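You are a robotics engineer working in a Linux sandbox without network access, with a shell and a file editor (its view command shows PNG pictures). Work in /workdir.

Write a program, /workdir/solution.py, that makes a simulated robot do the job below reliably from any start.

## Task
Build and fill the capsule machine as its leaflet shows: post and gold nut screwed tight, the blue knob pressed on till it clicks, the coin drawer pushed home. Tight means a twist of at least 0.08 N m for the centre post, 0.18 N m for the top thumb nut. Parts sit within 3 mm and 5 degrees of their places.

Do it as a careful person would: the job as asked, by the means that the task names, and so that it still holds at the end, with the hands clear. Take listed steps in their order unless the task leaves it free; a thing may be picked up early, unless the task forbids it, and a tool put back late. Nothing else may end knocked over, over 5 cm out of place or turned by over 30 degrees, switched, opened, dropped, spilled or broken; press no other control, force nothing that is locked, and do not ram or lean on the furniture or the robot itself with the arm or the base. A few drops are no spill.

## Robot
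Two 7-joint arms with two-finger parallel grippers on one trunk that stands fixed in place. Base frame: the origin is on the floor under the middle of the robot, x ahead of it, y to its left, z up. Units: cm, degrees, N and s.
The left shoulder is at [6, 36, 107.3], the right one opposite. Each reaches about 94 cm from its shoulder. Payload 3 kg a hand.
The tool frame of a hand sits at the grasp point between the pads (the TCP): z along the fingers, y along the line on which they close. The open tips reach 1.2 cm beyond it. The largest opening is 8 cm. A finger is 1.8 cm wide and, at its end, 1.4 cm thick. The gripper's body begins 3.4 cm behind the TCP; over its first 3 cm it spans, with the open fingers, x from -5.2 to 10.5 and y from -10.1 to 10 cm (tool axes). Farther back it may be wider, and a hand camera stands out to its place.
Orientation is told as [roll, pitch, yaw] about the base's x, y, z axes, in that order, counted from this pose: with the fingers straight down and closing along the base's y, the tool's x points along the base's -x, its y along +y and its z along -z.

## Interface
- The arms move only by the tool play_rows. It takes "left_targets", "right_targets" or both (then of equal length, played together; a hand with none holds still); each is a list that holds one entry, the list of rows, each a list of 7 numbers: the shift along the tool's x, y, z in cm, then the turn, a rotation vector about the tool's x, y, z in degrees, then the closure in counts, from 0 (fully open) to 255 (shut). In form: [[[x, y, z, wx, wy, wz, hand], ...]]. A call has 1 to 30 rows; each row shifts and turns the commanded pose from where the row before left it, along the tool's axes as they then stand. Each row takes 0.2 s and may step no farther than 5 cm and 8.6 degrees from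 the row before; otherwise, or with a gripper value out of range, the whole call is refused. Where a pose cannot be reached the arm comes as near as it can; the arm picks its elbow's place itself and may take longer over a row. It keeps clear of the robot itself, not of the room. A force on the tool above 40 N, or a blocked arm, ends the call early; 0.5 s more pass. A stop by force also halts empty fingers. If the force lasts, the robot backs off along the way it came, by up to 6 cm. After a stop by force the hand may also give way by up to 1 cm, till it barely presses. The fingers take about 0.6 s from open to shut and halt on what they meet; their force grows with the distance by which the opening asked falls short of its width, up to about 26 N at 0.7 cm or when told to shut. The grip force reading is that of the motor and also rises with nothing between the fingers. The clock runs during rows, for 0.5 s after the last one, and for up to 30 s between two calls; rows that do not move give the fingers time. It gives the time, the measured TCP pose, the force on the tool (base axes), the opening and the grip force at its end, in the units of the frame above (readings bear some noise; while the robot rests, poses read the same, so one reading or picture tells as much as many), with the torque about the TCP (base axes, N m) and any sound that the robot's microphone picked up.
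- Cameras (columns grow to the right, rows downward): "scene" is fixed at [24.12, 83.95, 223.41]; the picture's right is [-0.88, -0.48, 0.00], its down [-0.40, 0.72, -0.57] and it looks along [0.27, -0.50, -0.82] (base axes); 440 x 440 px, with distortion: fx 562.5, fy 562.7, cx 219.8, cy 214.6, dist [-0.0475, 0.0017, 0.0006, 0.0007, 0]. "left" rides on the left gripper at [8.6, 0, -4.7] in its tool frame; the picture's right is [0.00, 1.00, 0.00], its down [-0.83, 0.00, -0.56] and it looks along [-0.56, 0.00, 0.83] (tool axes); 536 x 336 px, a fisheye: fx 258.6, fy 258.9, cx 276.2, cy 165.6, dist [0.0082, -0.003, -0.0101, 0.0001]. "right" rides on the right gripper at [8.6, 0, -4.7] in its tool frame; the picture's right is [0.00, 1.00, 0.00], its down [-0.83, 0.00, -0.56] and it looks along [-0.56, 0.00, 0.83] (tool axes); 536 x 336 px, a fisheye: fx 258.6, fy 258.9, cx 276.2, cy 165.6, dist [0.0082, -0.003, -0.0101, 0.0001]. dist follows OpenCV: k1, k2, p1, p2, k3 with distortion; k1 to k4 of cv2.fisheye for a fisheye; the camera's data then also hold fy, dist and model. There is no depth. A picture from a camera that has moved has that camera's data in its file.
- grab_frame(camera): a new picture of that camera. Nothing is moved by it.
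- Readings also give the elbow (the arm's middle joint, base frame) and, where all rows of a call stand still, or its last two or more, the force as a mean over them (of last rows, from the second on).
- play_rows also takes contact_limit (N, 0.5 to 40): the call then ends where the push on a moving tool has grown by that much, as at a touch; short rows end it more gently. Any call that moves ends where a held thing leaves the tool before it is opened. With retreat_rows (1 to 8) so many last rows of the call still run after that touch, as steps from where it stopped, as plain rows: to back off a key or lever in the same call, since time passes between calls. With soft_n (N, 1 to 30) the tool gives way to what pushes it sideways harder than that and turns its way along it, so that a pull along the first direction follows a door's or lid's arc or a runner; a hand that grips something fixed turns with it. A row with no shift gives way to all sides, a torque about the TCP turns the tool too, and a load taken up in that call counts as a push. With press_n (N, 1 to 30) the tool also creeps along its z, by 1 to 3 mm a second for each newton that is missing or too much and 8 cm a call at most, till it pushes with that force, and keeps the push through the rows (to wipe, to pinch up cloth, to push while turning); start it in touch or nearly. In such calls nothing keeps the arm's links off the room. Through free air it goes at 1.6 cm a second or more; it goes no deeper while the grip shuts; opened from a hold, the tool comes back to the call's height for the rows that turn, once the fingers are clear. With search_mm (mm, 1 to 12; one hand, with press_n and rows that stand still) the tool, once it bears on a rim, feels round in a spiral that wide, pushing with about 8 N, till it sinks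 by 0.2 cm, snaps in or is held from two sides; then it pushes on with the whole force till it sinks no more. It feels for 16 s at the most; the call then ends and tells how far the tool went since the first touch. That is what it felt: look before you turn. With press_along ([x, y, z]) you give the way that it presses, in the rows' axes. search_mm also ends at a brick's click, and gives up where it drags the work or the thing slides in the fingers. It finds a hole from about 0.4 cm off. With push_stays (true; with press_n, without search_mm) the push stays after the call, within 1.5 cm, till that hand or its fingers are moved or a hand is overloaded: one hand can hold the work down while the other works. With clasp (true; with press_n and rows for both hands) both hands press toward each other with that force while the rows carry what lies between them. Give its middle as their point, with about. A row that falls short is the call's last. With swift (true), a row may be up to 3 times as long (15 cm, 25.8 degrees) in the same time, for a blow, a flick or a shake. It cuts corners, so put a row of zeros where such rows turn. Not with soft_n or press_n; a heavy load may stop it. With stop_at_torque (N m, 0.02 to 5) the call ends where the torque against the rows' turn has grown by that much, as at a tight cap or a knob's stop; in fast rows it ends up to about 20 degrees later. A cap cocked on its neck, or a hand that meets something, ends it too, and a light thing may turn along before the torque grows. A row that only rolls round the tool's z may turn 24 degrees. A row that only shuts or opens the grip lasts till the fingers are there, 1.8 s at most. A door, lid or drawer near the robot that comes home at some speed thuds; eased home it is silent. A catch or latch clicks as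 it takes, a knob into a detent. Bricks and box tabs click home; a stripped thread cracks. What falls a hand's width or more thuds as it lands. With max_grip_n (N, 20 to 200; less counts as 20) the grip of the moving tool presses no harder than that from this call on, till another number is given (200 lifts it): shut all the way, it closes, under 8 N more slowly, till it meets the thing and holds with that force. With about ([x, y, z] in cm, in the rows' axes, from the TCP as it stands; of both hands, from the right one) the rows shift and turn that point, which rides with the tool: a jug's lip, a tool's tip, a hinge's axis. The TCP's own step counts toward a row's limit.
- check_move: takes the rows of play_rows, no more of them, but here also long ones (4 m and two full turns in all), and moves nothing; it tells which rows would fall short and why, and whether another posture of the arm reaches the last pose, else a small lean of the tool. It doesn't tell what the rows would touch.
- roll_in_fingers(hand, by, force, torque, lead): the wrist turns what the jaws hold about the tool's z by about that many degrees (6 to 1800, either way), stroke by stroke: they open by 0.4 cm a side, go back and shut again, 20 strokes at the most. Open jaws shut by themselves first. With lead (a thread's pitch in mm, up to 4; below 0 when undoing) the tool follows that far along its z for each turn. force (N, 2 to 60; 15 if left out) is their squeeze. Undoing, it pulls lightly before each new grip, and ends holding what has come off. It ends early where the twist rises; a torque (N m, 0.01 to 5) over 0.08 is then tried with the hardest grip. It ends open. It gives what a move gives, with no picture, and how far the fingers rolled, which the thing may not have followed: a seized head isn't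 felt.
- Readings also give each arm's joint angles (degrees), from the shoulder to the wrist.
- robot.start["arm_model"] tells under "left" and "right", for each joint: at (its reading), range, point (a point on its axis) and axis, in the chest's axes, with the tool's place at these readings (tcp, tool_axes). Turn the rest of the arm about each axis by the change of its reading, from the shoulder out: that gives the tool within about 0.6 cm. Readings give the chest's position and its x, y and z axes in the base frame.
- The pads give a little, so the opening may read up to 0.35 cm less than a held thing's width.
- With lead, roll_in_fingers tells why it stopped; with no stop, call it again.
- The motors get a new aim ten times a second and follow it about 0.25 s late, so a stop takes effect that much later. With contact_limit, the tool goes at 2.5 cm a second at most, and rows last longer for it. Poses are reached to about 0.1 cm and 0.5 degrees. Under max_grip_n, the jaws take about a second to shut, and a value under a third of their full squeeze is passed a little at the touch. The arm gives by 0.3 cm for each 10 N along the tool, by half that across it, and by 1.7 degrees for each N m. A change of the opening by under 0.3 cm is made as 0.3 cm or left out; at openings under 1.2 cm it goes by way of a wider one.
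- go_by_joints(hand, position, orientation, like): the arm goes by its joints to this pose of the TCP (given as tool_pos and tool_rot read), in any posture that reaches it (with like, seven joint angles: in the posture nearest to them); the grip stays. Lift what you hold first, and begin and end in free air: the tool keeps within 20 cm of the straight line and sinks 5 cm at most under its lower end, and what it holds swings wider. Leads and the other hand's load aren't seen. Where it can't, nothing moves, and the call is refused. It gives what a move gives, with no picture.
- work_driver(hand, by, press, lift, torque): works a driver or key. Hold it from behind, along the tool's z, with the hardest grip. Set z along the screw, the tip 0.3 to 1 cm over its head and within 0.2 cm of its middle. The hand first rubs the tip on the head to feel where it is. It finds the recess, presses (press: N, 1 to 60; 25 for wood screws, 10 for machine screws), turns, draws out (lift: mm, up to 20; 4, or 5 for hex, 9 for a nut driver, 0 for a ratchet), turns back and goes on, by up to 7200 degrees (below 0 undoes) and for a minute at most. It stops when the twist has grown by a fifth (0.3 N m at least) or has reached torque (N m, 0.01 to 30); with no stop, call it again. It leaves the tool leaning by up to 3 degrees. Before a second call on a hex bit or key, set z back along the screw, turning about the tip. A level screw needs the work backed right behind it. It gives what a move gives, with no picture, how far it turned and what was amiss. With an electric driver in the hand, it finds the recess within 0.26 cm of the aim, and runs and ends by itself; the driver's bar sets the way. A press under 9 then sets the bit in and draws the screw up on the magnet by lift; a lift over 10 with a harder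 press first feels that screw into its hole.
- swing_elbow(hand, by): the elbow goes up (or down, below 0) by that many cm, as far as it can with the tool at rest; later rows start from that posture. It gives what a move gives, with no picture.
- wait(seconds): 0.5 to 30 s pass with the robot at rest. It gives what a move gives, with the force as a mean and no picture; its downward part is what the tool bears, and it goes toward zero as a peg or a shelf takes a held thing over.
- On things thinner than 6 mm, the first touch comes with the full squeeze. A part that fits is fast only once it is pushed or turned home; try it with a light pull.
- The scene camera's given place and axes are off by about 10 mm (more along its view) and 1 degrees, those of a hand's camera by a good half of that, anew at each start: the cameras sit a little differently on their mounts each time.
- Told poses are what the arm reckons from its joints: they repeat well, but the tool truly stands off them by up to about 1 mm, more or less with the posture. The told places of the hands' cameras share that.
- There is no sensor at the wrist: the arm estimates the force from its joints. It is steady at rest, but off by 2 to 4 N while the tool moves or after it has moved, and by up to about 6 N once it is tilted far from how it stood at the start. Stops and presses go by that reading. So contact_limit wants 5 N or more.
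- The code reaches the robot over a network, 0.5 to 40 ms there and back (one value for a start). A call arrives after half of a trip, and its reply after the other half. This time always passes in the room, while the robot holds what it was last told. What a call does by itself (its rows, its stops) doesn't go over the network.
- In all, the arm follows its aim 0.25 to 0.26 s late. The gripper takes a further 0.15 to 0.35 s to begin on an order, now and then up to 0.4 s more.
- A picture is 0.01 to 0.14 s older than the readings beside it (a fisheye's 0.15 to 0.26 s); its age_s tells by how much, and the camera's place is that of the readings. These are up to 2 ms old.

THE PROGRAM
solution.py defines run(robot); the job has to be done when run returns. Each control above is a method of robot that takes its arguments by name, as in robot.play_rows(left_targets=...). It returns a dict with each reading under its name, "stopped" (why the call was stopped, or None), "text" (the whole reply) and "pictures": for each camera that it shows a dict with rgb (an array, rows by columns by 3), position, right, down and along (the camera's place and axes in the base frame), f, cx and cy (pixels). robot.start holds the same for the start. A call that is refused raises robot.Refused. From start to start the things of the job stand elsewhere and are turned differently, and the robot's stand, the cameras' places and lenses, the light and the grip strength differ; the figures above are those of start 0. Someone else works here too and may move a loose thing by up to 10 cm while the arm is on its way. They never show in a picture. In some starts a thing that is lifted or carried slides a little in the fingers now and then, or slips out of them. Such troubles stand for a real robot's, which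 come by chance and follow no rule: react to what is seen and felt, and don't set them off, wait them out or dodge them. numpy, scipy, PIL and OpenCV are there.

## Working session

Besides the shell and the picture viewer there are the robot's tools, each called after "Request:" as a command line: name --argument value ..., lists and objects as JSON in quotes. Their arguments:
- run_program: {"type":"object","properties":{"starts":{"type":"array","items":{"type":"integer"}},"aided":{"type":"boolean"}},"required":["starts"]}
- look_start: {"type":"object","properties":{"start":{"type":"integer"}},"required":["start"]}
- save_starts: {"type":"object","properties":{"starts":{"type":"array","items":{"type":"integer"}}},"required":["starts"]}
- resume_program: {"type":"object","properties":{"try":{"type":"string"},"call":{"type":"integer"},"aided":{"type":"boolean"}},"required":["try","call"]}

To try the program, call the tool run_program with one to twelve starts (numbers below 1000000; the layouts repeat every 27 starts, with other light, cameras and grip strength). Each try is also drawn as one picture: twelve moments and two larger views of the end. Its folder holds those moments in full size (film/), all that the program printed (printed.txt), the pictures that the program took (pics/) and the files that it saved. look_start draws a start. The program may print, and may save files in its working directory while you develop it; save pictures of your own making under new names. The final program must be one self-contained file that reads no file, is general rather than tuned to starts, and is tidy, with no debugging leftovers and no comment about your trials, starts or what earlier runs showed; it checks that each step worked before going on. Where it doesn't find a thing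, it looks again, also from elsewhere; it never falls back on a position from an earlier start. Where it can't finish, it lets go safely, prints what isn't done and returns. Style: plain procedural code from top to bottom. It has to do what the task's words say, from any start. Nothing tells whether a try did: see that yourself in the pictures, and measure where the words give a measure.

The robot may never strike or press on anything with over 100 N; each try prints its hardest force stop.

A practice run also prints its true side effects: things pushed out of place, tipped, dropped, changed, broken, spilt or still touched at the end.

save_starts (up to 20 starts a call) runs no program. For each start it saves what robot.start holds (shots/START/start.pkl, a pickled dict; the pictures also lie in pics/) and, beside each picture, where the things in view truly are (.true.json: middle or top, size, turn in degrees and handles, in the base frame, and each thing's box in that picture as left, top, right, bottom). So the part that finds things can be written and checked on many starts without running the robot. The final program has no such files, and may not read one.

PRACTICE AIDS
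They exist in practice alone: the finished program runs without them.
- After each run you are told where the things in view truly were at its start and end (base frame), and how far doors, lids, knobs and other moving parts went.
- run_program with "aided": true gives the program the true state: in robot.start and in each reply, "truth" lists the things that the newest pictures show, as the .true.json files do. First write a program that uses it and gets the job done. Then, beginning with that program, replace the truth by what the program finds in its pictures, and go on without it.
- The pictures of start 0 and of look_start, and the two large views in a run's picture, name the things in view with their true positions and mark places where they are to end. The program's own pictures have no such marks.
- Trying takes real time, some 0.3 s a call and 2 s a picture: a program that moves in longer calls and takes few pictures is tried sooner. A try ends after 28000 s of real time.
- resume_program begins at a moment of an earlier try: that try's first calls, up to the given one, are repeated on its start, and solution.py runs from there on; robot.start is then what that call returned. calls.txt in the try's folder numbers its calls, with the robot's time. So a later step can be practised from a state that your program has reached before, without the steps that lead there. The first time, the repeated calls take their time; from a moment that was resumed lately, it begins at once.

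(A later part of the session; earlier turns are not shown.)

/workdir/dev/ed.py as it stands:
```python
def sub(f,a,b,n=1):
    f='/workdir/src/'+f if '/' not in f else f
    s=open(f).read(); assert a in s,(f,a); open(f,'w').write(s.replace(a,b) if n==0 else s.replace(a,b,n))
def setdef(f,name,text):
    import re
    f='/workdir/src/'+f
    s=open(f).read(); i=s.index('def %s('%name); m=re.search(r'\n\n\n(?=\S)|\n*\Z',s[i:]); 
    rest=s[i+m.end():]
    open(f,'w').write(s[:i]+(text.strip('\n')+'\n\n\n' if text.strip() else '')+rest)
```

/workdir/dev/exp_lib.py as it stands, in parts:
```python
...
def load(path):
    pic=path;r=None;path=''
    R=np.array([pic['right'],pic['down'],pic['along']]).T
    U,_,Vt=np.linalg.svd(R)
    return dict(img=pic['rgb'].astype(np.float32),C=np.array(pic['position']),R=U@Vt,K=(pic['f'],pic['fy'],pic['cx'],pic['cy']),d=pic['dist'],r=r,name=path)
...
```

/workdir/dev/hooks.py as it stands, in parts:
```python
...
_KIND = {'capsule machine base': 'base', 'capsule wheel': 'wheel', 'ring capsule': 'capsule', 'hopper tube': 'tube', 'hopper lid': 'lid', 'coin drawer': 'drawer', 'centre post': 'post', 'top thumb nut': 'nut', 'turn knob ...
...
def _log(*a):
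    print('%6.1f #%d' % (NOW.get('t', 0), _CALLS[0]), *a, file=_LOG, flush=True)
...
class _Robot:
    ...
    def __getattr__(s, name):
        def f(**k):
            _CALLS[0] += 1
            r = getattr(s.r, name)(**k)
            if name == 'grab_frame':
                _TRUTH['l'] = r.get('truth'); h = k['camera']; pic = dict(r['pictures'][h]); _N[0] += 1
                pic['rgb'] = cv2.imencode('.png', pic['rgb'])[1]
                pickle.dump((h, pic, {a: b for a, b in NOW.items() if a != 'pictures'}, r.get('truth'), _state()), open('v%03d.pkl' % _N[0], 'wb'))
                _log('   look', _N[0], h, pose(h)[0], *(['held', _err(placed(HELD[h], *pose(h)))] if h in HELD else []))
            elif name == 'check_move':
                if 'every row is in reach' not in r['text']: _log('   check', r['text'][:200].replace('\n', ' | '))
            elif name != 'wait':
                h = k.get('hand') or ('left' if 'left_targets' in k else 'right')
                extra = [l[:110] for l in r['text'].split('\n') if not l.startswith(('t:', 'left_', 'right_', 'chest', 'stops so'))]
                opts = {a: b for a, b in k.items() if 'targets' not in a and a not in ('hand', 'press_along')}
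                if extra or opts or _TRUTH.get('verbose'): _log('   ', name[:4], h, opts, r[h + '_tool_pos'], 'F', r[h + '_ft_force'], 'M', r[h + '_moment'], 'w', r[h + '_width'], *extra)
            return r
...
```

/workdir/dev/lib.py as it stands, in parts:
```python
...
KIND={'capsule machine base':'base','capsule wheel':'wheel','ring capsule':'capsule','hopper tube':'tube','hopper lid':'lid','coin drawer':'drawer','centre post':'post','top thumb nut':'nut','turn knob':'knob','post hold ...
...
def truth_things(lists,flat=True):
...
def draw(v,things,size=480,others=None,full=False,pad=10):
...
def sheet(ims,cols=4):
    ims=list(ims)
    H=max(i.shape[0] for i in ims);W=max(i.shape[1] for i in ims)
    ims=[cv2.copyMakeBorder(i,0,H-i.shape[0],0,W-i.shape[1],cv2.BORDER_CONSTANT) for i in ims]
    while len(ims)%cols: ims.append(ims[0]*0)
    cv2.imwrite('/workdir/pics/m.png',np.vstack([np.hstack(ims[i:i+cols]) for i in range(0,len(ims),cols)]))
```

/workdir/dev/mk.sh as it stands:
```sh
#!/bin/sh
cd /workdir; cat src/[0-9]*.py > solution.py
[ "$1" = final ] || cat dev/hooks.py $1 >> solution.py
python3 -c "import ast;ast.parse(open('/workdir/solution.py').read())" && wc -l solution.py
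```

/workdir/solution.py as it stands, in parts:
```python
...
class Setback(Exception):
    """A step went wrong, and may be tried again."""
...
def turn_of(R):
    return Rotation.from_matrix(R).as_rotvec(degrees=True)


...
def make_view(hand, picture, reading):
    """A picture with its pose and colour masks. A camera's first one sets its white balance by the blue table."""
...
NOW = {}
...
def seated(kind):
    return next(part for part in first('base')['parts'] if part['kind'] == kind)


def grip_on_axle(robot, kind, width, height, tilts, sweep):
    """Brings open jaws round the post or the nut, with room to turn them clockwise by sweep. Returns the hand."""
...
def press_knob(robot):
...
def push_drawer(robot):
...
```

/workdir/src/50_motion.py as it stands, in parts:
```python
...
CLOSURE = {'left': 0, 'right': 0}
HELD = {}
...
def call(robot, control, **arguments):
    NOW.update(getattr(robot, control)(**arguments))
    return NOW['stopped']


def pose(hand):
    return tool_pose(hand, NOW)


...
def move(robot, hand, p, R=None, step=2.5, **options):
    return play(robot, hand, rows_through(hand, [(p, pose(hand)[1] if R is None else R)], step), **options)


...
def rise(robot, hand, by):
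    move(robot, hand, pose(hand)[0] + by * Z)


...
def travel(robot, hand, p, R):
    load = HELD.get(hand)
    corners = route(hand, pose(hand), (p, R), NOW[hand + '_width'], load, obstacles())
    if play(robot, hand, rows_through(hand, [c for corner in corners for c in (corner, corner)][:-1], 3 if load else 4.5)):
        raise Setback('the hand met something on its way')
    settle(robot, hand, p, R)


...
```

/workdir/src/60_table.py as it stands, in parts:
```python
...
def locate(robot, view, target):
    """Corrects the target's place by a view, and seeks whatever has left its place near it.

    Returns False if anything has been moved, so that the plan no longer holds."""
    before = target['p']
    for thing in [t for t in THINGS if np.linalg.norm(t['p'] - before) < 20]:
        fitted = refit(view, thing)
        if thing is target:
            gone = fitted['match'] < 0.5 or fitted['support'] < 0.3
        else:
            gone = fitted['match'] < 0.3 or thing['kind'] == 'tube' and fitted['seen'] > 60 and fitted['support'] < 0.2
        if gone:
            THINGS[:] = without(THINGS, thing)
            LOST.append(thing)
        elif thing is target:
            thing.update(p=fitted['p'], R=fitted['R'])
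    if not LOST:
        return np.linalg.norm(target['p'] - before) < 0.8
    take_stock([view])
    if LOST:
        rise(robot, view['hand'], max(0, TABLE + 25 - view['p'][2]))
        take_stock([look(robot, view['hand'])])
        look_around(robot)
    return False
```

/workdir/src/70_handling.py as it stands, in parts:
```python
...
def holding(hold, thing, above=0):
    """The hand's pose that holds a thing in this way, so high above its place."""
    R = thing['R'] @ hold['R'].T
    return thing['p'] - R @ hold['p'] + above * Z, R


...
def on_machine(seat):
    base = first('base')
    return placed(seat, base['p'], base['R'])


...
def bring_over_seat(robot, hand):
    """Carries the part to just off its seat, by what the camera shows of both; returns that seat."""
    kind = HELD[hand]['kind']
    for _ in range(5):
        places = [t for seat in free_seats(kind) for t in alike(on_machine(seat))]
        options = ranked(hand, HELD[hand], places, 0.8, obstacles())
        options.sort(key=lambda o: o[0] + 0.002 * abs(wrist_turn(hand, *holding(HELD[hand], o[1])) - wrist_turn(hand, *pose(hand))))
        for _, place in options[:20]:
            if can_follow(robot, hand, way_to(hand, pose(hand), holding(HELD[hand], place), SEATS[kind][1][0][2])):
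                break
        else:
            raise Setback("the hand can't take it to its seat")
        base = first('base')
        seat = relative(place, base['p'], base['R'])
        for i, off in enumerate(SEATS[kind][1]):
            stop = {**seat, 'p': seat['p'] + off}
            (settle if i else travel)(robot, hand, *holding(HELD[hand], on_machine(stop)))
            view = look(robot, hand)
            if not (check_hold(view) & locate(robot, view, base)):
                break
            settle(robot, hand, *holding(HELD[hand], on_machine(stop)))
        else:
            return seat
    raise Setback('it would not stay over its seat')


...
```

```bash
cd /workdir && cat > dev/lg.sh <<'E'
#!/bin/sh
sed -E "s/(left|right) joints allow a turn about the tool's z of: \[[^]]*\]//; s/stopped in row [0-9]+ \((left|right) hand\): the force on the tool changed.*/CONTACT/; s/ M \[[^]]*\]//; s/the (left|right) tool went since the first touch/went/; s/stopped in row [0-9]+ \((left|right) hand\)://" "$1" | grep -vE "play (left|right) \{\} \[[^]]*\] F \[[^]]*\] w [0-9.]+ *$" | grep -vE "contact_limit.: 8\} \[[^]]*\] F \[[^]]*\] w [0-9.]+ *$" | grep -v "seen 0 " | cut -c1-${2:-170}
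E
chmod +x dev/lg.sh; dev/lg.sh runs/016_start1/log.txt | awk '$1>203' | grep -v "look [0-9]* [a-z]* \[[^]]*\]$"; echo; dev/lg.sh runs/016_start12/log.txt | awk '$1>85'| grep -v "look [0-9]* [a-z]* \[[^]]*\]$"; tail -12 runs/016_start1/log.txt | cut -c1-200
```

```text
 212.5 #150      refit capsule sup 0.74 seen 43 match 0.76 moved [0.06 0.04 0.  ] err [ 0.   -0.04  0.03]
 217.2 #155      refit capsule sup 0.72 seen 43 match 0.85 moved [0.22 0.06 0.  ] err [0.23 0.02 0.03]
 221.3 #160      refit capsule sup 0.58 seen 31 match 0.80 moved [-0.15  0.01  0.  ] err [ 0.08  0.03 -0.07]
 221.3 #160   held w 2.65 off [ 0.23  0.   -0.04] err [ 0.08 -0.   -0.07]
 227.7 #166    look 31 right [73.26 -5.27 86.63] held err [ 0.08 -0.14 -0.05]
 227.7 #166   !slid err [ 0.02 -0.09  0.09] tilt 1/0
 227.7 #166      refit base sup 0.76 seen 123 match 0.94 moved [ 0.06 -0.01  0.  ] err [-0.04 -0.07 -0.02] dyaw 1
 232.3 #172    look 32 right [73.43 -5.2  86.45] held err [-0.01 -0.02  0.11] tilt 0/1
 232.3 #172      refit base sup 0.81 seen 115 match 0.95 moved [0.03 0.01 0.  ] err [-0.01 -0.06 -0.02] dyaw 0
 233.9 #174   over seat [ 2.4 -2.4  6.4] yaw -38
 233.9 #175     play right {'contact_limit': 6} [73.48, -5.18, 83.26] F [-1.2, 0.4, 2.6] w 2.65  CONTACT
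 236.5 #176     play right {'press_n': 6, 'search_mm': 3} [73.45, -5.01, 82.67] F [-2.5, -2.9, 6.7] w 2.65  went: [0.02, 0.2, -0.01]
 254.0 #176   lowered; short [-0.03 -0.22 -0.15]
 258.1 #180   seated capsule err [-0.02 -0.27  0.03] | base err [-0.11 -0.26 -0.02] dyaw -1
 258.1 #180 == seat_part capsule
 258.1 #181   plan capsule [ 72.62 -18.46  74.  ] right yaw 120 tilt -0 room 2.0 cpu 4.3
 271.6 #187      refit capsule sup 0.88 seen 43 match 0.65 moved [-0.08  0.11  0.  ] err [-0.16  0.05  0.03]
 276.2 #192      refit capsule sup 0.65 seen 43 match 0.76 moved [-0.02  0.02  0.  ] err [-0.17  0.07  0.03]
 276.2 #192      refit base sup 0.86 seen 14 match 0.49 moved [-0.06 -0.02  0.  ] err [-0.16 -0.29 -0.02] dyaw -0
 280.4 #197      refit capsule sup 0.66 seen 29 match 0.64 moved [-0.07 -0.03  0.  ] err [-0.24  0.14 -0.07]
 280.4 #197   held w 2.60 off [-0.05  0.    0.01] err [-0.2   0.16 -0.07]
 286.7 #203    look 37 right [69.04  0.25 86.64] held err [-0.09  0.2   0.01]
 286.7 #203   !slid err [-0.04  0.09  0.11] tilt 1/0
 286.7 #203      refit base sup 0.79 seen 158 match 0.94 moved [0.05 0.17 0.  ] err [-0.05 -0.09 -0.02] dyaw -1
 291.2 #209    look 38 right [69.07  0.48 86.51] held err [-0.02  0.03  0.07] tilt 0/1
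 291.2 #209      refit base sup 0.76 seen 155 match 0.93 moved [ 0.01 -0.02  0.  ] err [-0.04 -0.11 -0.02] dyaw -0
 292.8 #211   over seat [-2.4  2.4  6.4] yaw 113
 292.8 #212     play right {'contact_limit': 6} [69.13, 0.53, 82.72] F [-3.8, 0.7, 2.0] w 2.6  CONTACT
 295.5 #212   lowered; short [-0.02 -0.02 -0.1 ]
 299.1 #216   seated capsule err [-0.09 -0.03  0.03] | base err [-0.04 -0.11 -0.02] dyaw -0
 299.1 #216 == seat_part capsule
 299.1 #217   plan capsule [ 72.91 -26.26  74.  ] right yaw 0 tilt -0 room 2.0 cpu 2.3
 309.6 #223      refit capsule sup 0.77 seen 43 match 0.77 moved [0.04 0.06 0.  ] err [ 0.05 -0.    0.03]
 313.7 #227      refit lid sup 0.64 seen 14 match 0.33 moved [-0.02  0.22  0.  ] err [-0.05  0.23  0.05]
 313.7 #227      refit capsule sup 0.72 seen 43 match 0.83 moved [0.17 0.04 0.  ] err [0.22 0.04 0.03]
 318.0 #232      refit capsule sup 0.67 seen 30 match 0.79 moved [-0.05  0.05  0.  ] err [ 0.18 -0.01  0.03]
 318.0 #232   held w 2.62 off [-0.05  0.    0.05] err [ 0.18 -0.04  0.03]
 324.6 #238    look 43 right [73.8  -0.25 86.75] held err [ 0.12  0.09 -0.02]
 324.6 #238      refit base sup 0.82 seen 132 match 0.92 moved [0.01 0.03 0.  ] err [-0.04 -0.09 -0.02] dyaw -0
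 325.5 #239   over seat [2.4 2.4 6.4] yaw 37
 325.5 #240     play right {'contact_limit': 6} [73.97, -0.05, 83.33] F [-0.3, 0.5, 0.3] w 2.62  CONTACT
 328.2 #241     play right {'press_n': 6, 'search_mm': 3} [73.96, -0.1, 82.72] F [-2.3, -1.1, -0.1] w 2.62  went: [0.01, -0.01, -0.6]  it sank and bears again, or is held
 330.9 #241   lowered; short [-0.12 -0.05  0.03]
 334.4 #245   seated capsule err [ 0.07 -0.02  0.03] | base err [ 0.06  0.01 -0.02] dyaw -0
 334.4 #245 == seat_part post
 341.6 #249   plan post [77.51 34.34 74.5 ] left yaw 75 tilt -0 room 2.0 cpu 2.1
 349.0 #255      refit post sup 0.70 seen 69 match 1.00 moved [0.07 0.2  0.  ] err [0.08 0.34 0.05]
 349.0 #255      refit tube sup 1.00 seen 46 match 1.00 moved [0.01 0.03 0.  ] err [0.07 0.13 0.  ]
 353.6 #260      refit post sup 0.70 seen 67 match 1.00 moved [-0.03 -0.08  0.  ] err [0.05 0.25 0.05]
 353.6 #260      refit tube sup 0.96 seen 26 match 1.00 moved [0.05 0.   0.  ] err [0.1 0.1 0. ]
 357.3 #265      refit post sup 0.73 seen 49 match 1.00 moved [-0.02  0.17  0.  ] err [0.03 0.43 0.05]
 357.3 #265   held w 0.53 off [-0.17  0.    0.01] err [0.05 0.42 0.05]
 364.7 #271    look 48 left [71.1  -2.24 92.97] held err [0.3  0.21 0.01]
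 364.7 #271      refit base sup 0.91 seen 216 match 0.95 moved [-0.01  0.07  0.  ] err [ 0.05  0.08 -0.02] dyaw -0
 366.3 #273   over seat [0.   0.   8.85] yaw 38
 366.3 #274     play left {'contact_limit': 6} [71.14, -2.22, 91.59] F [-1.0, 0.3, -0.1] w 0.53  CONTACT
 368.0 #275     play left {'press_n': 6, 'search_mm': 3} [71.23, -1.99, 90.9] F [-2.0, 0.5, 0.0] w 0.53  went: [0.09, 0.22, -0.68]  it sank and bears again, or is held fr
 371.6 #275   lowered; short [-0.14 -0.2   0.  ]
 374.8 #279   seated post err [0.08 0.07 0.  ] | base err [ 0.15  0.08 -0.02] dyaw -0
 374.8 #279 == screw_post
 384.7 #285      refit base sup 0.88 seen 189 match 0.96 moved [-0.18 -0.08  0.  ] err [-0.03 -0.   -0.02] dyaw -0
 389.7 #291     roll right {'by': 1300, 'force': 15, 'torque': 0.05, 'lead': 1} [71.04, -2.2, 89.82] F [0.2, 1.2, 0.2] w 1.26 fingers rolled: 400.0 strokes: 10
 454.0 #292     roll right {'by': 900.0, 'force': 15, 'torque': 0.05, 'lead': 1} [71.13, -2.22, 89.69] F [0.0, 1.7, 0.8] w 1.26 fingers rolled: 489.0 strokes: 11
 524.4 #293     roll right {'by': 411.0, 'force': 15, 'torque': 0.05, 'lead': 1} [71.14, -2.25, 89.65] F [0.7, 1.0, 2.3] w 1.26 fingers rolled: 255.0 strokes: 4 stopped: 
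 551.2 #294 == draw_base_near
 559.1 #301      refit base sup 0.96 seen 78 match 0.95 moved [ 0.13 -0.08  0.  ] err [ 0.01 -0.09 -0.02] dyaw -0
 568.3 #310     twist -0.163 yaw 143.0 w 1.51 F [-1.3, 2.7, 1.4]
 573.4 #316     twist -0.003 yaw 133.7 w 1.51 F [-1.6, -1.4, 0.6]
 577.5 #320     twist -0.013 yaw 133.7 w 2.52 F [-1.5, -1.2, 0.6]
 583.4 #326     twist -0.130 yaw 142.9 w 1.51 F [0.7, 1.3, -0.5]
 587.1 #330     twist 0.033 yaw 139.9 w 1.51 F [-3.1, -0.4, 0.8]
 591.0 #334     twist 0.030 yaw 139.9 w 2.52 F [-2.4, 0.7, 0.7]
 596.5 #340     twist -0.123 yaw 142.9 w 1.51 F [-0.9, 0.3, 0.1]
 601.0 #345     twist 0.047 yaw 137.0 w 1.51 F [2.2, -1.5, 0.0]
 604.9 #349     twist -0.017 yaw 137.0 w 2.52 F [-1.5, -0.4, 0.8]
 610.4 #355     twist -0.143 yaw 143.0 w 1.51 F [-1.1, 2.5, 2.3]
 614.8 #360     twist 0.010 yaw 137.2 w 1.53 F [1.1, 2.8, -0.1]
 618.9 #364     twist -0.187 yaw 136.7 w 2.52 F [0.5, 1.7, -0.1]
 620.0 #366   tight; base err [ 0.01  0.01 -0.02] dyaw 1
 621.3 #367 == seat_part tube
 633.6 #370   plan tube [83.76 21.   74.  ] left yaw -165 tilt -45 room 2.0 cpu 6.5
 643.6 #376      refit tube sup 0.96 seen 90 match 1.00 moved [-0.01 -0.03  0.  ] err [0.05 0.07 0.  ]
 648.5 #381      refit tube sup 0.82 seen 71 match 1.00 moved [-0.    0.01  0.  ] err [0.05 0.08 0.  ]
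 648.5 #381      refit nut sup 0.58 seen 38 match 0.44 moved [-0.06 -0.13  0.  ] err [-0.07 -0.02  0.  ]
 652.1 #386      refit tube sup 0.96 seen 68 match 1.00 moved [0.16 0.06 0.  ] err [0.01 0.14 0.  ]
 652.1 #386   held w 0.34 off [0.13 0.   0.15] err [0.02 0.09 0.  ]
 659.0 #392    look 56 left [71.72  3.35 99.63] held err [0.05 0.   0.04]
 659.0 #392      refit base sup 0.96 seen 102 match 0.85 moved [0.02 0.15 0.  ] err [ 0.03  0.16 -0.02] dyaw 1
 664.0 #398    look 57 left [71.79  3.5  88.77] held err [0.04 0.07 0.04] tilt 0/1
 664.0 #398      refit base sup 0.80 seen 87 match 0.78 moved [-0.02 -0.01  0.  ] err [ 0.    0.16 -0.02] dyaw 1
 665.6 #400   over seat [0. 0. 6.] yaw 172
 665.6 #401     play left {'contact_limit': 6} [71.7, 3.48, 86.53] F [-3.5, 1.2, -2.8] w 0.34  CONTACT
 667.7 #401   lowered; short [ 0.05  0.04 -0.01]
 670.9 #405   seated tube err [0.03 0.05 0.  ] | base err [ 0.    0.16 -0.02] dyaw 1
 670.9 #405 == seat_part lid
 681.4 #409   plan lid [ 83.28 -22.1   74.  ] right yaw 0 tilt 10 room 2.0 cpu 2.6
 688.4 #415      refit lid sup 0.80 seen 127 match 0.99 moved [-0.03  0.    0.  ] err [-0.05  0.01  0.05]
 693.0 #420      refit lid sup 0.68 seen 106 match 0.96 moved [0.02 0.01 0.  ] err [-0.03  0.02  0.05]
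 696.5 #424      refit lid sup 0.54 seen 91 match 0.97 moved [0.02 0.06 0.  ] err [-0.01 -0.02 -0.05]
 696.5 #424   held w 2.50 off [-0.01  0.    0.  ] err [-0.01 -0.07 -0.05]
 703.4 #430    look 62 right [71.05 -2.11 96.47] held err [-0.03 -0.01 -0.03]
 703.4 #430      refit base sup 0.94 seen 113 match 0.96 moved [-0.11 -0.19  0.  ] err [-0.11 -0.03 -0.02] dyaw 1
 705.0 #432   over seat [ 0.    0.   12.45] yaw 23
 705.0 #433     play right {'contact_limit': 6} [71.06, -2.27, 89.89] F [-1.5, 1.5, 3.9] w 2.5 
 708.9 #433   lowered; short [-0.07 -0.07 -0.04]
 712.1 #437   seated lid err [-0.08 -0.03  0.  ] | base err [-0.11 -0.03 -0.02] dyaw 1
 712.1 #437 == seat_part nut
 718.8 #441   plan nut [81.49  9.11 74.  ] left yaw -75 tilt 20 room 2.0 cpu 1.9
 726.6 #447      refit nut sup 0.64 seen 47 match 0.86 moved [ 0.02 -0.1   0.  ] err [0.01 0.01 0.  ]
 731.4 #452      refit nut sup 0.45 seen 47 match 0.90 moved [ 0.03 -0.06  0.  ] err [ 0.04 -0.05  0.  ]
 734.3 #456      refit nut sup 0.56 seen 27 match 0.95 moved [ 0.02 -0.18  0.  ] err [ 0.06 -0.23  0.  ]
 734.3 #456   held w 2.94 off [-0.15  0.    0.06] err [ 0.07 -0.23 -0.  ]
 740.8 #462    look 67 left [70.97 -2.22 94.33] held err [ 0.09 -0.27 -0.03] tilt 1/1
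 740.8 #462   !slid err [ 0.06 -0.01  0.13] tilt 4/1
 740.8 #462      refit base sup 0.86 seen 74 match 0.98 moved [0.12 0.2  0.  ] err [ 0.01  0.16 -0.02] dyaw 1
 745.1 #468    look 68 left [71.17 -2.31 94.18] held err [ 0.05 -0.07  0.09] tilt 0/4
 745.1 #468      refit base sup 0.86 seen 84 match 0.97 moved [ 0.   -0.01  0.  ] err [ 0.01  0.15 -0.02] dyaw 1
 745.1 #468   over seat [ 0.  0. 17.] yaw -82
 745.1 #469     play left {'contact_limit': 6} [71.16, -2.42, 92.44] F [-1.2, -4.5, -0.8] w 2.94  CONTACT
 747.0 #469   lowered; short [ 0.01  0.14 -0.11]
 750.5 #473   seated nut err [0.04 0.06 0.  ] | base err [ 0.01  0.05 -0.02] dyaw -0
 750.5 #473 == screw_nut
 763.2 #483      refit base sup 0.95 seen 122 match 0.97 moved [-0.14 -0.18  0.  ] err [-0.13 -0.12 -0.02] dyaw -0
 768.1 #489     roll right {'by': 1800, 'force': 60, 'torque': 0.15, 'lead': 1} [70.99, -2.21, 91.75] F [-0.5, -0.2, 1.4] w 4.47 fingers rolled: 1000.0 strokes: 7
 836.2 #490     roll right {'by': 1600.0, 'force': 60, 'torque': 0.15, 'lead': 1} [71.06, -2.32, 91.65] F [-1.1, 0.0, 0.5] w 4.45 fingers rolled: 900.0 strokes: 6
 903.7 #491     roll right {'by': 700.0, 'force': 60, 'torque': 0.15, 'lead': 1} [71.06, -2.3, 91.62] F [-1.1, 0.4, -1.9] w 4.45 fingers rolled: 261.0 strokes: 4 stopped:
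 945.9 #497      refit base sup 0.87 seen 128 match 0.94 moved [-0.02  0.01  0.  ] err [-0.15  0.01 -0.02] dyaw 0
 953.8 #503     twist -0.093 yaw 67.4 w 2.86 F [0.7, 1.2, 0.7]
 961.1 #512     twist 0.107 yaw 49.7 w 2.86 F [-2.7, 1.4, 1.6]
 965.0 #516     twist -0.007 yaw 49.2 w 3.86 F [-3.3, 2.1, 0.6]
 971.1 #522     twist -0.010 yaw 67.2 w 2.94 F [0.8, -0.1, 0.8]
 977.7 #530     twist 0.187 yaw 52.3 w 2.94 F [-1.1, 2.5, -0.3]
 981.8 #534     twist 0.060 yaw 52.3 w 3.95 F [-0.6, 0.1, 0.6]
 987.7 #540     twist -0.047 yaw 67.0 w 2.86 F [-6.0, -0.9, 1.8]
 995.0 #549     twist 0.040 yaw 49.3 w 2.86 F [-0.1, 0.7, 1.0]
 999.1 #553     twist -0.047 yaw 49.3 w 3.86 F [-1.1, 0.2, 1.2]
1004.9 #559     twist -0.117 yaw 67.3 w 2.94 F [-2.6, 0.5, 0.9]
1009.3 #564     twist 0.023 yaw 61.5 w 2.94 F [-3.8, -0.3, 4.4]
1013.4 #568     twist -0.070 yaw 61.5 w 3.93 F [-2.3, 0.4, 2.7]
1019.1 #574     twist -0.047 yaw 67.2 w 2.9 F [1.0, 1.7, 0.5]
1023.6 #579     twist 0.160 yaw 61.5 w 2.9 F [0.5, 0.7, 0.1]
1027.5 #583     twist -0.043 yaw 61.5 w 3.91 F [-1.5, -0.1, 0.7]
1033.2 #589     twist -0.050 yaw 67.1 w 2.88 F [-5.0, 2.3, 2.6]
1036.9 #593     twist -0.040 yaw 64.4 w 2.88 F [0.8, -0.6, 1.1]
1041.0 #597     twist -0.100 yaw 64.4 w 3.86 F [0.6, 0.0, 1.6]
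1046.6 #603     twist -0.250 yaw 67.2 w 2.88 F [0.1, 1.0, 1.7]
1050.3 #607     twist 0.020 yaw 64.3 w 2.88 F [-2.5, 0.3, -1.3]
1054.6 #611     twist -0.137 yaw 64.3 w 3.86 F [-0.9, -0.1, -0.5]
1060.3 #617     twist -0.180 yaw 66.9 w 2.88 F [-2.7, 2.2, 1.1]
1064.0 #621     twist 0.103 yaw 64.1 w 2.88 F [-4.6, -1.1, 4.1]
1069.0 #625     twist -0.027 yaw 64.1 w 3.86 F [-0.9, 0.7, 1.3]
1074.3 #631     twist 0.043 yaw 67.2 w 2.9 F [1.3, 3.0, 2.4]
1078.7 #636     twist 0.157 yaw 61.3 w 2.88 F [-4.4, -0.7, 6.2]
1082.8 #640     twist 0.020 yaw 61.3 w 3.86 F [-0.5, 0.3, 3.3]
1088.6 #646     twist -0.093 yaw 67.2 w 2.9 F [0.7, 0.0, 1.1]
1093.0 #651     twist -0.043 yaw 61.6 w 2.86 F [0.2, 3.0, 0.8]
1096.9 #655     twist -0.037 yaw 61.2 w 3.86 F [-0.3, 0.9, 1.2]
1102.7 #661     twist -0.123 yaw 67.3 w 2.9 F [-2.1, -0.5, 3.5]
1107.2 #666     twist 0.013 yaw 61.5 w 2.86 F [0.2, -1.0, 1.9]
1111.3 #670     twist -0.053 yaw 61.5 w 3.86 F [-0.7, -1.3, 1.9]
1117.0 #676     twist -0.030 yaw 66.9 w 2.9 F [-1.2, 1.3, 2.2]
1122.2 #682     twist 0.123 yaw 58.5 w 2.86 F [0.9, 1.1, 1.9]
1126.1 #686     twist 0.040 yaw 58.0 w 3.86 F [-2.7, 2.3, 1.0]
1131.8 #692     twist 0.020 yaw 67.1 w 2.92 F [2.3, 1.2, 0.8]
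1137.7 #699     twist 0.097 yaw 55.4 w 2.86 F [-0.2, 2.0, 0.8]
1141.8 #703     twist -0.030 yaw 55.4 w 3.86 F [-1.0, 0.8, 1.9]
1147.5 #709     twist -0.030 yaw 67.5 w 2.94 F [-2.7, -1.2, 3.4]
1151.2 #713     twist 0.117 yaw 64.3 w 2.92 F [-1.1, -0.2, 3.1]
1155.3 #717     twist 0.027 yaw 64.3 w 3.93 F [0.3, 0.4, 2.1]
1160.9 #723     twist 0.047 yaw 67.3 w 2.94 F [-4.8, 0.1, 2.8]
1166.7 #730     twist 0.233 yaw 55.6 w 2.86 F [-1.1, -0.2, 4.3]
1170.8 #734     twist 0.023 yaw 55.6 w 3.86 F [-1.0, 0.9, 3.6]
1176.7 #740     twist -0.053 yaw 67.0 w 2.94 F [-3.9, 1.5, 4.6]
1182.6 #747     twist 0.147 yaw 55.3 w 2.86 F [-1.4, 1.8, 2.1]
1186.5 #751     twist 0.007 yaw 55.3 w 3.86 F [-0.6, 1.5, 1.4]
1188.1 #753 !! Setback in tighten it does not get tight
1188.1 #753 CRASH Traceback (most recent call last):
  File "solution.py", line 1345, in run
    _run(_Robot(robot))
    ~~~~^^^^^^^^^^^^^^^
  File "solution.py", line 1252, in run
    screw_nut(robot)
    ~~~~~~~~~^^^^^^^
  File "solution.py", line 1302, in f
    r = g(*a, **k)
  File "solution.py", line 1218, in screw_nut
    tighten(robot, hand, 2.9, 0.23, 45)
    ~~~~~~~^^^^^^^^^^^^^^^^^^^^^^^^^^^^
  File "solution.py", line 1302, in f
    r = g(*a, **k)
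  File "solution.py", line 1201, in tighten
    raise Setback('it does not get tight')
<run_path>.Setback: it does not get tight

  90.5 #76   calib left 0.91 err [-0.02 -0.03 -0.  ] dyaw 0 [ 0.42  0.09  0.63 -0.28  0.18  0.26]
  90.5 #76   stock cpu 4.0 LOST ['capsule', 'nut', 'capsule', 'capsule', 'capsule'] [('base', [80.8, -5.2]), ('lid', [79.8, -22.7]), ('wheel', [68.5, 13.0]), ('drawer', [
  90.5 #76 == look_around
 153.5 #118   stock cpu 0.8 LOST [] [('base', [80.8, -5.2]), ('lid', [79.8, -22.7]), ('wheel', [68.5, 13.0]), ('drawer', [66.8, 25.6]), ('knob', [68.8, 35.1]), ('holder',
 153.5 #118 == draw_base_near
 163.7 #122   plan base [80.8  -5.17 74.  ] right yaw 23 tilt 10 room 2.0 cpu 1.4
 170.7 #127      refit base sup 0.80 seen 193 match 0.92 moved [-0.03  0.12  0.  ] err [-0.05  0.09 -0.02] dyaw 0
 175.3 #132      refit base sup 0.83 seen 159 match 0.85 moved [-0.02  0.03  0.  ] err [-0.07  0.12 -0.02] dyaw 0
 179.0 #137      refit base sup 0.77 seen 154 match 0.84 moved [0.02 0.06 0.  ] err [-0.05  0.08 -0.02] dyaw 0
 179.0 #137   held w 1.19 off [-0.02  0.    0.07] err [-0.02  0.02 -0.02] dyaw 0
 186.8 #144      refit nut sup 0.75 seen 16 match 0.40 moved [-0.3  -0.07  0.  ] err [-0.2  -0.12  0.  ]
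 186.8 #144      refit base sup 0.87 seen 194 match 0.91 moved [-0.02  0.05  0.  ] err [-0.07  0.07 -0.02] dyaw 1
 186.8 #144 == seat_part wheel
 186.8 #145   plan wheel [68.48 13.03 74.  ] right yaw 12 tilt 10 room 2.0 cpu 2.9
 195.9 #151      refit wheel sup 0.85 seen 209 match 0.99 moved [-0.01  0.07  0.  ] err [-0.03  0.1   0.05] dyaw 0
 195.9 #151      refit tube sup 0.77 seen 75 match 1.00 moved [-0.17 -0.24  0.  ] err [-0.1  -0.27  0.  ]
 200.7 #156      refit wheel sup 0.55 seen 158 match 0.99 moved [0.07 0.07 0.  ] err [0.04 0.17 0.05] dyaw 0
 204.8 #161      refit wheel sup 0.51 seen 140 match 0.99 moved [-0.05  0.06  0.  ] err [-0.01  0.14 -0.05] dyaw -0
 204.8 #161   held w 2.18 off [0.06 0.   0.01] err [ 0.    0.08 -0.05] dyaw -0
 210.9 #167    look 30 right [77.33 -6.86 87.74] held err [-0.    0.03 -0.02] dyaw 0
 210.9 #167      refit base sup 0.93 seen 122 match 0.91 moved [-0.   -0.01  0.  ] err [-0.08  0.06 -0.02] dyaw 1
 212.0 #168   over seat [0. 0. 6.] yaw 24
 212.0 #169     play right {'contact_limit': 6} [77.43, -6.94, 82.71] F [-1.5, 2.3, 1.9] w 2.18  CONTACT
 215.4 #169   lowered; short [-0.06 -0.01  0.  ]
 218.8 #173   seated wheel err [-0.06  0.14  0.05] dyaw -0 | base err [-0.08  0.06 -0.02] dyaw 1
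 218.8 #173 == seat_part capsule
 218.8 #174   plan capsule [ 62.33 -14.07  74.  ] right yaw 45 tilt -0 room 2.0 cpu 8.6
 233.6 #180      refit capsule sup 0.74 seen 43 match 0.80 moved [0.03 0.11 0.  ] err [-0.04  0.04  0.03]
 238.3 #185      refit capsule sup 0.71 seen 34 match 0.39 moved [0.1  0.14 0.  ] err [0.1  0.13 0.03]
 238.3 #185      refit capsule sup 0.72 seen 43 match 0.83 moved [0.02 0.08 0.  ] err [-0.02  0.12  0.03]
 238.3 #185      refit base sup 0.88 seen 17 match 0.49 moved [0.06 0.2  0.  ] err [-0.02  0.28 -0.02] dyaw 0
 241.1 #188      refit capsule sup 0.68 seen 28 match 0.82 moved [-0.02  0.06  0.  ] err [ 0.06  0.18 -0.07]
 241.1 #188   held w 2.63 off [-0.07  0.   -0.01] err [ 0.1   0.14 -0.07]
 247.3 #194    look 35 right [75.24 -9.76 86.6 ] held err [ 0.08  0.2  -0.01]
 247.3 #194   !slid err [ 0.16  0.32 -0.05] tilt 1/0
 247.3 #194      refit base sup 0.82 seen 228 match 0.92 moved [-0.03 -0.02  0.  ] err [-0.11  0.05 -0.02] dyaw 0
 252.3 #200    look 36 right [75.16 -9.93 86.64] held err [ 0.09  0.26 -0.11] tilt 0/2
 252.3 #200      refit base sup 0.80 seen 228 match 0.92 moved [-0.   -0.02  0.  ] err [-0.11  0.02 -0.02] dyaw 1
 252.3 #200   over seat [-2.4 -2.4  6.4] yaw 54
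 252.3 #201     play right {'contact_limit': 6} [75.17, -9.83, 83.53] F [1.0, 0.9, 3.4] w 2.63  CONTACT
 255.2 #202     play right {'press_n': 6, 'search_mm': 3} [75.23, -9.78, 82.85] F [-0.6, 0.2, 0.2] w 2.63  went: [0.04, 0.07, -0.65]  it sank and bears again, or is held 
 258.7 #202   lowered; short [-0.08 -0.16  0.03]
 262.3 #206   seated capsule err [0.09 0.06 0.03] | base err [-0.11  0.02 -0.02] dyaw 1
 262.3 #206 == seat_part capsule
 262.3 #207   plan capsule [ 63.06 -19.7   74.  ] right yaw 15 tilt -0 room 2.0 cpu 6.6
 273.4 #211      refit capsule sup 0.79 seen 43 match 0.79 moved [0.03 0.1  0.  ] err [-0.01  0.1   0.03]
 278.1 #216      refit capsule sup 0.64 seen 39 match 0.08 moved [0.22 0.15 0.  ] err [0.21 0.15 0.03]
 278.1 #216      refit capsule sup 0.77 seen 43 match 0.83 moved [0.07 0.04 0.  ] err [0.06 0.13 0.03]
 278.1 #216   stock cpu 0.0 LOST ['capsule'] [('lid', [79.8, -22.7]), ('drawer', [66.8, 25.6]), ('knob', [68.8, 35.1]), ('holder', [81.5, 32.3]), ('post', [81.5, 32.2]), 
 281.7 #219   stock cpu 0.0 LOST [] [('lid', [79.8, -22.7]), ('drawer', [66.8, 25.6]), ('knob', [68.8, 35.1]), ('holder', [81.5, 32.3]), ('post', [81.5, 32.2]), ('tube', 
 281.7 #219 == look_around
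 281.7 #219   !locate False
 281.7 #220   plan capsule [ 63.16 -19.57  74.  ] right yaw 15 tilt -0 room 2.0 cpu 6.6
 292.9 #225      refit capsule sup 0.79 seen 43 match 0.80 moved [-0.07 -0.04  0.  ] err [-0.01  0.09  0.03]
 297.8 #230      refit capsule sup 0.72 seen 43 match 0.82 moved [0.06 0.05 0.  ] err [0.05 0.14 0.03]
 297.8 #230      refit capsule sup 0.68 seen 37 match 0.06 moved [0.23 0.19 0.  ] err [0.27 0.18 0.03]
 297.8 #230   stock cpu 0.0 LOST ['capsule'] [('lid', [79.8, -22.7]), ('drawer', [66.8, 25.6]), ('knob', [68.8, 35.1]), ('holder', [81.5, 32.3]), ('post', [81.5, 32.2]), 
 301.5 #233   stock cpu 0.0 LOST [] [('lid', [79.8, -22.7]), ('drawer', [66.8, 25.6]), ('knob', [68.8, 35.1]), ('holder', [81.5, 32.3]), ('post', [81.5, 32.2]), ('tube', 
 301.5 #233 == look_around
 301.5 #233   !locate False
 301.5 #234   plan capsule [ 63.15 -19.56  74.  ] right yaw 15 tilt -0 room 2.0 cpu 6.4
 312.5 #239      refit capsule sup 0.79 seen 43 match 0.80 moved [-0.04 -0.03  0.  ] err [0.02 0.1  0.03]
 317.2 #244      refit capsule sup 0.74 seen 43 match 0.83 moved [0.04 0.04 0.  ] err [0.05 0.14 0.03]
 317.2 #244      refit capsule sup 0.82 seen 40 match 0.08 moved [0.24 0.12 0.  ] err [0.19 0.15 0.03]
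 317.2 #244   stock cpu 0.0 LOST ['capsule'] [('lid', [79.8, -22.7]), ('drawer', [66.8, 25.6]), ('knob', [68.8, 35.1]), ('holder', [81.5, 32.3]), ('post', [81.5, 32.2]), 
 320.7 #247   stock cpu 0.0 LOST [] [('lid', [79.8, -22.7]), ('drawer', [66.8, 25.6]), ('knob', [68.8, 35.1]), ('holder', [81.5, 32.3]), ('post', [81.5, 32.2]), ('tube', 
 320.7 #247 == look_around
 320.7 #247   !locate False
 320.7 #248   plan capsule [ 63.15 -19.56  74.  ] right yaw 15 tilt -0 room 2.0 cpu 6.7
 332.1 #253      refit capsule sup 0.77 seen 43 match 0.79 moved [-0.07 -0.03  0.  ] err [-0.01  0.12  0.03]
 337.1 #258      refit capsule sup 0.72 seen 43 match 0.83 moved [0.07 0.03 0.  ] err [0.06 0.15 0.03]
 337.1 #258      refit capsule sup 0.70 seen 37 match 0.07 moved [0.14 0.14 0.  ] err [0.16 0.14 0.03]
 337.1 #258   stock cpu 0.0 LOST ['capsule'] [('lid', [79.8, -22.7]), ('drawer', [66.8, 25.6]), ('knob', [68.8, 35.1]), ('holder', [81.5, 32.3]), ('post', [81.5, 32.2]), 
 340.8 #261   stock cpu 0.0 LOST [] [('lid', [79.8, -22.7]), ('drawer', [66.8, 25.6]), ('knob', [68.8, 35.1]), ('holder', [81.5, 32.3]), ('post', [81.5, 32.2]), ('tube', 
 340.8 #261 == look_around
 340.8 #261   !locate False
 340.8 #262   plan capsule [ 63.16 -19.55  74.  ] right yaw 15 tilt -0 room 2.0 cpu 6.6
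 352.1 #267      refit capsule sup 0.79 seen 43 match 0.80 moved [-0.05 -0.02  0.  ] err [0.   0.13 0.03]
 356.8 #272      refit capsule sup 0.74 seen 43 match 0.82 moved [0.03 0.03 0.  ] err [0.04 0.16 0.03]
 356.8 #272      refit capsule sup 0.72 seen 40 match 0.07 moved [0.17 0.13 0.  ] err [0.13 0.14 0.03]
 356.8 #272   stock cpu 0.0 LOST ['capsule'] [('lid', [79.8, -22.7]), ('drawer', [66.8, 25.6]), ('knob', [68.8, 35.1]), ('holder', [81.5, 32.3]), ('post', [81.5, 32.2]), 
 360.5 #275   stock cpu 0.0 LOST [] [('lid', [79.8, -22.7]), ('drawer', [66.8, 25.6]), ('knob', [68.8, 35.1]), ('holder', [81.5, 32.3]), ('post', [81.5, 32.2]), ('tube', 
 360.5 #275 == look_around
 360.5 #275   !locate False
 360.5 #276   plan capsule [ 63.14 -19.54  74.  ] right yaw 15 tilt -0 room 2.0 cpu 6.6
 371.7 #281      refit capsule sup 0.81 seen 43 match 0.80 moved [-0.02 -0.06  0.  ] err [0.01 0.1  0.03]
 376.6 #286      refit capsule sup 0.74 seen 43 match 0.82 moved [0.02 0.02 0.  ] err [0.04 0.12 0.03]
 376.6 #286      refit capsule sup 0.68 seen 38 match 0.06 moved [0.2  0.17 0.  ] err [0.17 0.16 0.03]
 376.6 #286   stock cpu 0.0 LOST ['capsule'] [('lid', [79.8, -22.7]), ('drawer', [66.8, 25.6]), ('knob', [68.8, 35.1]), ('holder', [81.5, 32.3]), ('post', [81.5, 32.2]), 
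 380.2 #289   stock cpu 0.0 LOST [] [('lid', [79.8, -22.7]), ('drawer', [66.8, 25.6]), ('knob', [68.8, 35.1]), ('holder', [81.5, 32.3]), ('post', [81.5, 32.2]), ('tube', 
 380.2 #289 == look_around
 380.2 #289   !locate False
 380.2 #289 !! Setback in fetch it was never where it had been seen
 380.2 #289 CRASH Traceback (most recent call last):
  File "solution.py", line 1345, in run
    _run(_Robot(robot))
    ~~~~^^^^^^^^^^^^^^^
  File "solution.py", line 1248, in run
    seat_part(robot, kind)
    ~~~~~~~~~^^^^^^^^^^^^^
  File "solution.py", line 1302, in f
    r = g(*a, **k)
  File "solution.py", line 1086, in seat_part
    hand = fetch(robot, kind)
  File "solution.py", line 1302, in f
    r = g(*a, **k)
  File "solution.py", line 1013, in fetch
    raise Setback('it was never where it had been seen')
<run_path>.Setback: it was never where it had been seen
    ~~~~~~~~~^^^^^^^
  File "solution.py", line 1302, in f
    r = g(*a, **k)
  File "solution.py", line 1218, in screw_nut
    tighten(robot, hand, 2.9, 0.23, 45)
    ~~~~~~~^^^^^^^^^^^^^^^^^^^^^^^^^^^^
  File "solution.py", line 1302, in f
    r = g(*a, **k)
  File "solution.py", line 1201, in tighten
    raise Setback('it does not get tight')
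<run_path>.Setback: it does not get tight
```

```bash
cd /workdir && ls -la --time-style=full-iso runs/016_start1 | awk '{print $7,$9}' | egrep "state|solution|film.png|log" | sort | cut -c1-8,19- | tr '\n' ';'; ls -la --time-style=full-iso solution.py | awk '{print $7}'; grep TRUTH runs/013_start0/log.txt | cut -c1-140; cat >> dev/lib.py <<'E'
def LD(run,n):
    h,pic,r,tr,st=pickle.load(open(f'/workdir/runs/{run}/v{n:03d}.pkl','rb'))
    for k,v in st.items():
        if isinstance(v,dict): globals()[k].clear();globals()[k].update(v)
        else: globals()[k][:]=v
    NOW.update(r);pic['rgb']=cv2.imdecode(pic['rgb'],1)
    v=make_view(h,pic,r);v['truth']=tr;return v
def tr(v,k): return [(t['centre'],t['yaw'],t['tilt']) for t in v['truth'] if KIND.get(t['name'])==k]
E
cat > /tmp/a.py <<'E'
exec(open('/workdir/dev/lib.py').read())
for n in (22,49,50,51,52,53,68,69,70,71):
    v=LD('016_start1',n);print(n,NOW['t'],tr(v,'base'),tr(v,'post'),tr(v,'nut'))
E
python3 /tmp/a.py
```

```text
00:00:00 film.png;19:30:05 solution.py;19:30:05 state0.pkl;19:31:58 state70.pkl;19:32:25 state82.pkl;19:33:33 state113.pkl;19:34:55 state144.pkl;19:37:38 state180.pkl;19:38:49 state216.pkl;19:39:48 state245.pkl;19:41:05 state279.pkl;19:47:49 state294.pkl;19:50:09 state367.pkl;19:51:14 state405.pkl;19:52:18 state437.pkl;19:53:15 state473.pkl;20:22:16 log.txt;19:29:03.444202791
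TRUTH [('capsule machine base', [69.0, -2.8, 78.8], -90.0, 0), ('centre post', [72.1, -2.8, 87.0], -90.0, 0)]
TRUTH [('capsule machine base', [69.0, -2.8, 78.8], -90.0, 0), ('centre post', [72.1, -2.8, 87.0], -97.0, 0)]
TRUTH [('capsule machine base', [69.0, -2.9, 78.8], -91.0, 0), ('centre post', [72.1, -2.9, 87.0], -104.0, 0)]
TRUTH [('capsule machine base', [69.0, -2.9, 78.8], -91.0, 0), ('centre post', [72.1, -3.0, 87.0], -105.0, 0)]
22 154.3 [([68.0, -1.9, 78.8], -98.0, 0)] [([77.5, 34.2, 78.9], -123.0, 0)] [([81.5, 9.0, 74.9], -74.0, 0)]
49 374.8 [([67.9, -1.8, 78.8], -97.0, 0)] [([71.1, -2.2, 87.3], -160.0, 0)] [([81.5, 9.0, 74.9], -74.0, 0)]
50 384.7 [([67.9, -1.8, 78.8], -97.0, 0)] [([71.1, -2.2, 87.3], -160.0, 0)] [([81.5, 9.0, 74.9], -74.0, 0)]
51 559.1 [([68.0, -1.8, 78.8], -97.0, 0)] [([71.2, -2.2, 87.0], -136.0, 0)] [([81.5, 9.0, 74.9], -74.0, 0)]
52 620.0 [([68.0, -1.9, 78.8], -98.0, 0)] [([71.1, -2.3, 87.0], -159.0, 0)] [([81.5, 9.0, 74.9], -74.0, 0)]
53 643.6 [([68.0, -1.9, 78.8], -98.0, 0)] [([71.1, -2.3, 87.0], -159.0, 0)] [([81.5, 9.0, 74.9], -74.0, 0)]
68 745.1 [([68.0, -1.9, 78.8], -98.0, 0)] [([71.1, -2.3, 87.0], -159.0, 0)] [([71.1, -2.1, 93.6], -82.0, 4)]
69 750.5 [([68.0, -1.8, 78.8], -97.0, 0)] [([71.1, -2.2, 87.0], -159.0, 0)] [([71.1, -2.2, 91.9], -81.0, 0)]
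70 763.2 [([68.0, -1.8, 78.8], -97.0, 0)] [([71.1, -2.2, 87.0], -159.0, 0)] [([71.1, -2.2, 91.9], -81.0, 0)]
71 945.9 [([68.0, -1.9, 78.8], -98.0, 0)] [([71.1, -2.3, 87.0], -159.0, 0)] [([71.1, -2.3, 91.3], -96.0, 0)]
```

```bash
cd /workdir && python3 - <<'E'
exec(open('/workdir/dev/ed.py').read())
setdef('50_motion.py','settle','''
def settle(robot, hand, p, R, within=0.12):
    """Goes to a pose close by, and takes out most of what is left between the hand and that pose."""
    for share in 1, 0.6, 0.6, 0.6:
        here, axes = pose(hand)
        if np.linalg.norm(here - p) < within and np.linalg.norm(turn_of(axes.T @ R)) < 0.8:
            return
        if move(robot, hand, here + (share if np.linalg.norm(here - p) < 0.25 else 1) * (p - here), R):
            break
    if np.linalg.norm(pose(hand)[0] - p) > 0.3 + within:
        raise Setback('the hand did not get to its place')
''')
sub('50_motion.py',"""        raise Setback('the hand met something on its way')
    settle(robot, hand, p, R)""","""        raise Setback('the hand met something on its way')
    settle(robot, hand, p, R, 0.3)""")
sub('70_handling.py',"""                break
            settle(robot, hand, *holding(HELD[hand], on_machine(stop)))""","""                break
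            settle(robot, hand, *holding(HELD[hand], on_machine(stop)), 0.06)""")
sub('60_table.py',"gone = fitted['match'] < 0.3 or thing['kind'] == 'tube' and fitted['seen'] > 60 and fitted['support'] < 0.2","gone = fitted['support'] < 0.35 and (fitted['match'] < 0.3 or thing['kind'] == 'tube' and fitted['seen'] > 60)")
sub('dev/hooks.py',"'chest', 'stops so'))","'chest', 'stops so')) and 'joints allow' not in l")
E
sed -n '491,496p' runs/016_start1/calls.txt
cat > dev/r1.py <<'E'
RESUME='/workdir/runs/016_start1/state473.pkl'
import os
def _T(robot,*ks):
    t=robot.r.grab_frame(camera='scene')['truth']+robot.r.grab_frame(camera='right')['truth']
    _log('TRUTH',{(u['name'][-6:],*u['centre'],u['yaw'],u['tilt']) for u in t if _KIND.get(u['name']) in ks})
def resumed(robot):
    CLOSURE['right']=112;CLOSURE['left']=int(255*(1-NOW['left_width']/8))
    seated('nut')['p'][2] = 16.4
    hand = grip_on_axle(robot, 'nut', 2.9, 1.35, [0], 0)
    _T(robot,'nut','base','post')
    for t in (0.15,0.19,0.22,0.25,0.28,0.32,0.38):
        call(robot,'roll_in_fingers',hand=hand,by=50,force=60,torque=t,lead=1)
        _T(robot,'nut','base','post')
    CLOSURE[hand] = int(255 * (1 - NOW[hand + '_width'] / 8))
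    rise(robot,hand,5)
    _TRUTH['verbose']=1
    press_knob(robot);_T(robot,'knob','base')
    push_drawer(robot);_T(robot,'drawer','base')
E
cp runs/016_start1/state473.pkl /tmp/st.pkl; cat > dev/emb.py <<'E'
# embeds a state file into a resume script
import sys,base64,zlib,pickle,numpy as np
st=pickle.load(open(sys.argv[1],'rb'))
st['CLUTTER']=[c.astype(np.float16)[::2] for c in st['CLUTTER']]
print("import base64,zlib\nopen('resume.pkl','wb').write(zlib.decompress(base64.b64decode(%r)));RESUME='resume.pkl'"%base64.b64encode(zlib.compress(pickle.dumps(st))).decode())
E
python3 dev/emb.py runs/016_start1/state473.pkl > /tmp/e.py; sed -i 1d dev/r1.py; cat /tmp/e.py dev/r1.py > /tmp/r.py; dev/mk.sh /tmp/r.py; wc -c solution.py
cat > /tmp/a.py <<'E'
exec(open('/workdir/dev/lib.py').read())
ims=[]
for n,k in ((45,'post'),(46,'post'),(47,'post'),(48,'post'),(64,'nut'),(65,'nut'),(66,'nut'),(67,'nut'),(23,'capsule'),(24,'capsule'),(25,'capsule'),(26,'capsule')):
    v=LD('016_start1',n);T=[t for t in truth_things([v['truth']],False) if t['kind']==k]
    t=min(T,key=lambda t:np.linalg.norm(t['p']-v['p']))
    if t['p'][2]<75: t['p'][2]=74.5 if k=='post' else 74
    ims.append(draw(v,[t],340))
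sheet(ims,4)
E
python3 /tmp/a.py
```

```text
491 940.9 s roll_in_fingers
492 941.8 s play_rows
493 942.7 s check_move
494 943.4 s play_rows
495 944.9 s play_rows
496 945.9 s wait
1367 solution.py
72105 solution.py
```

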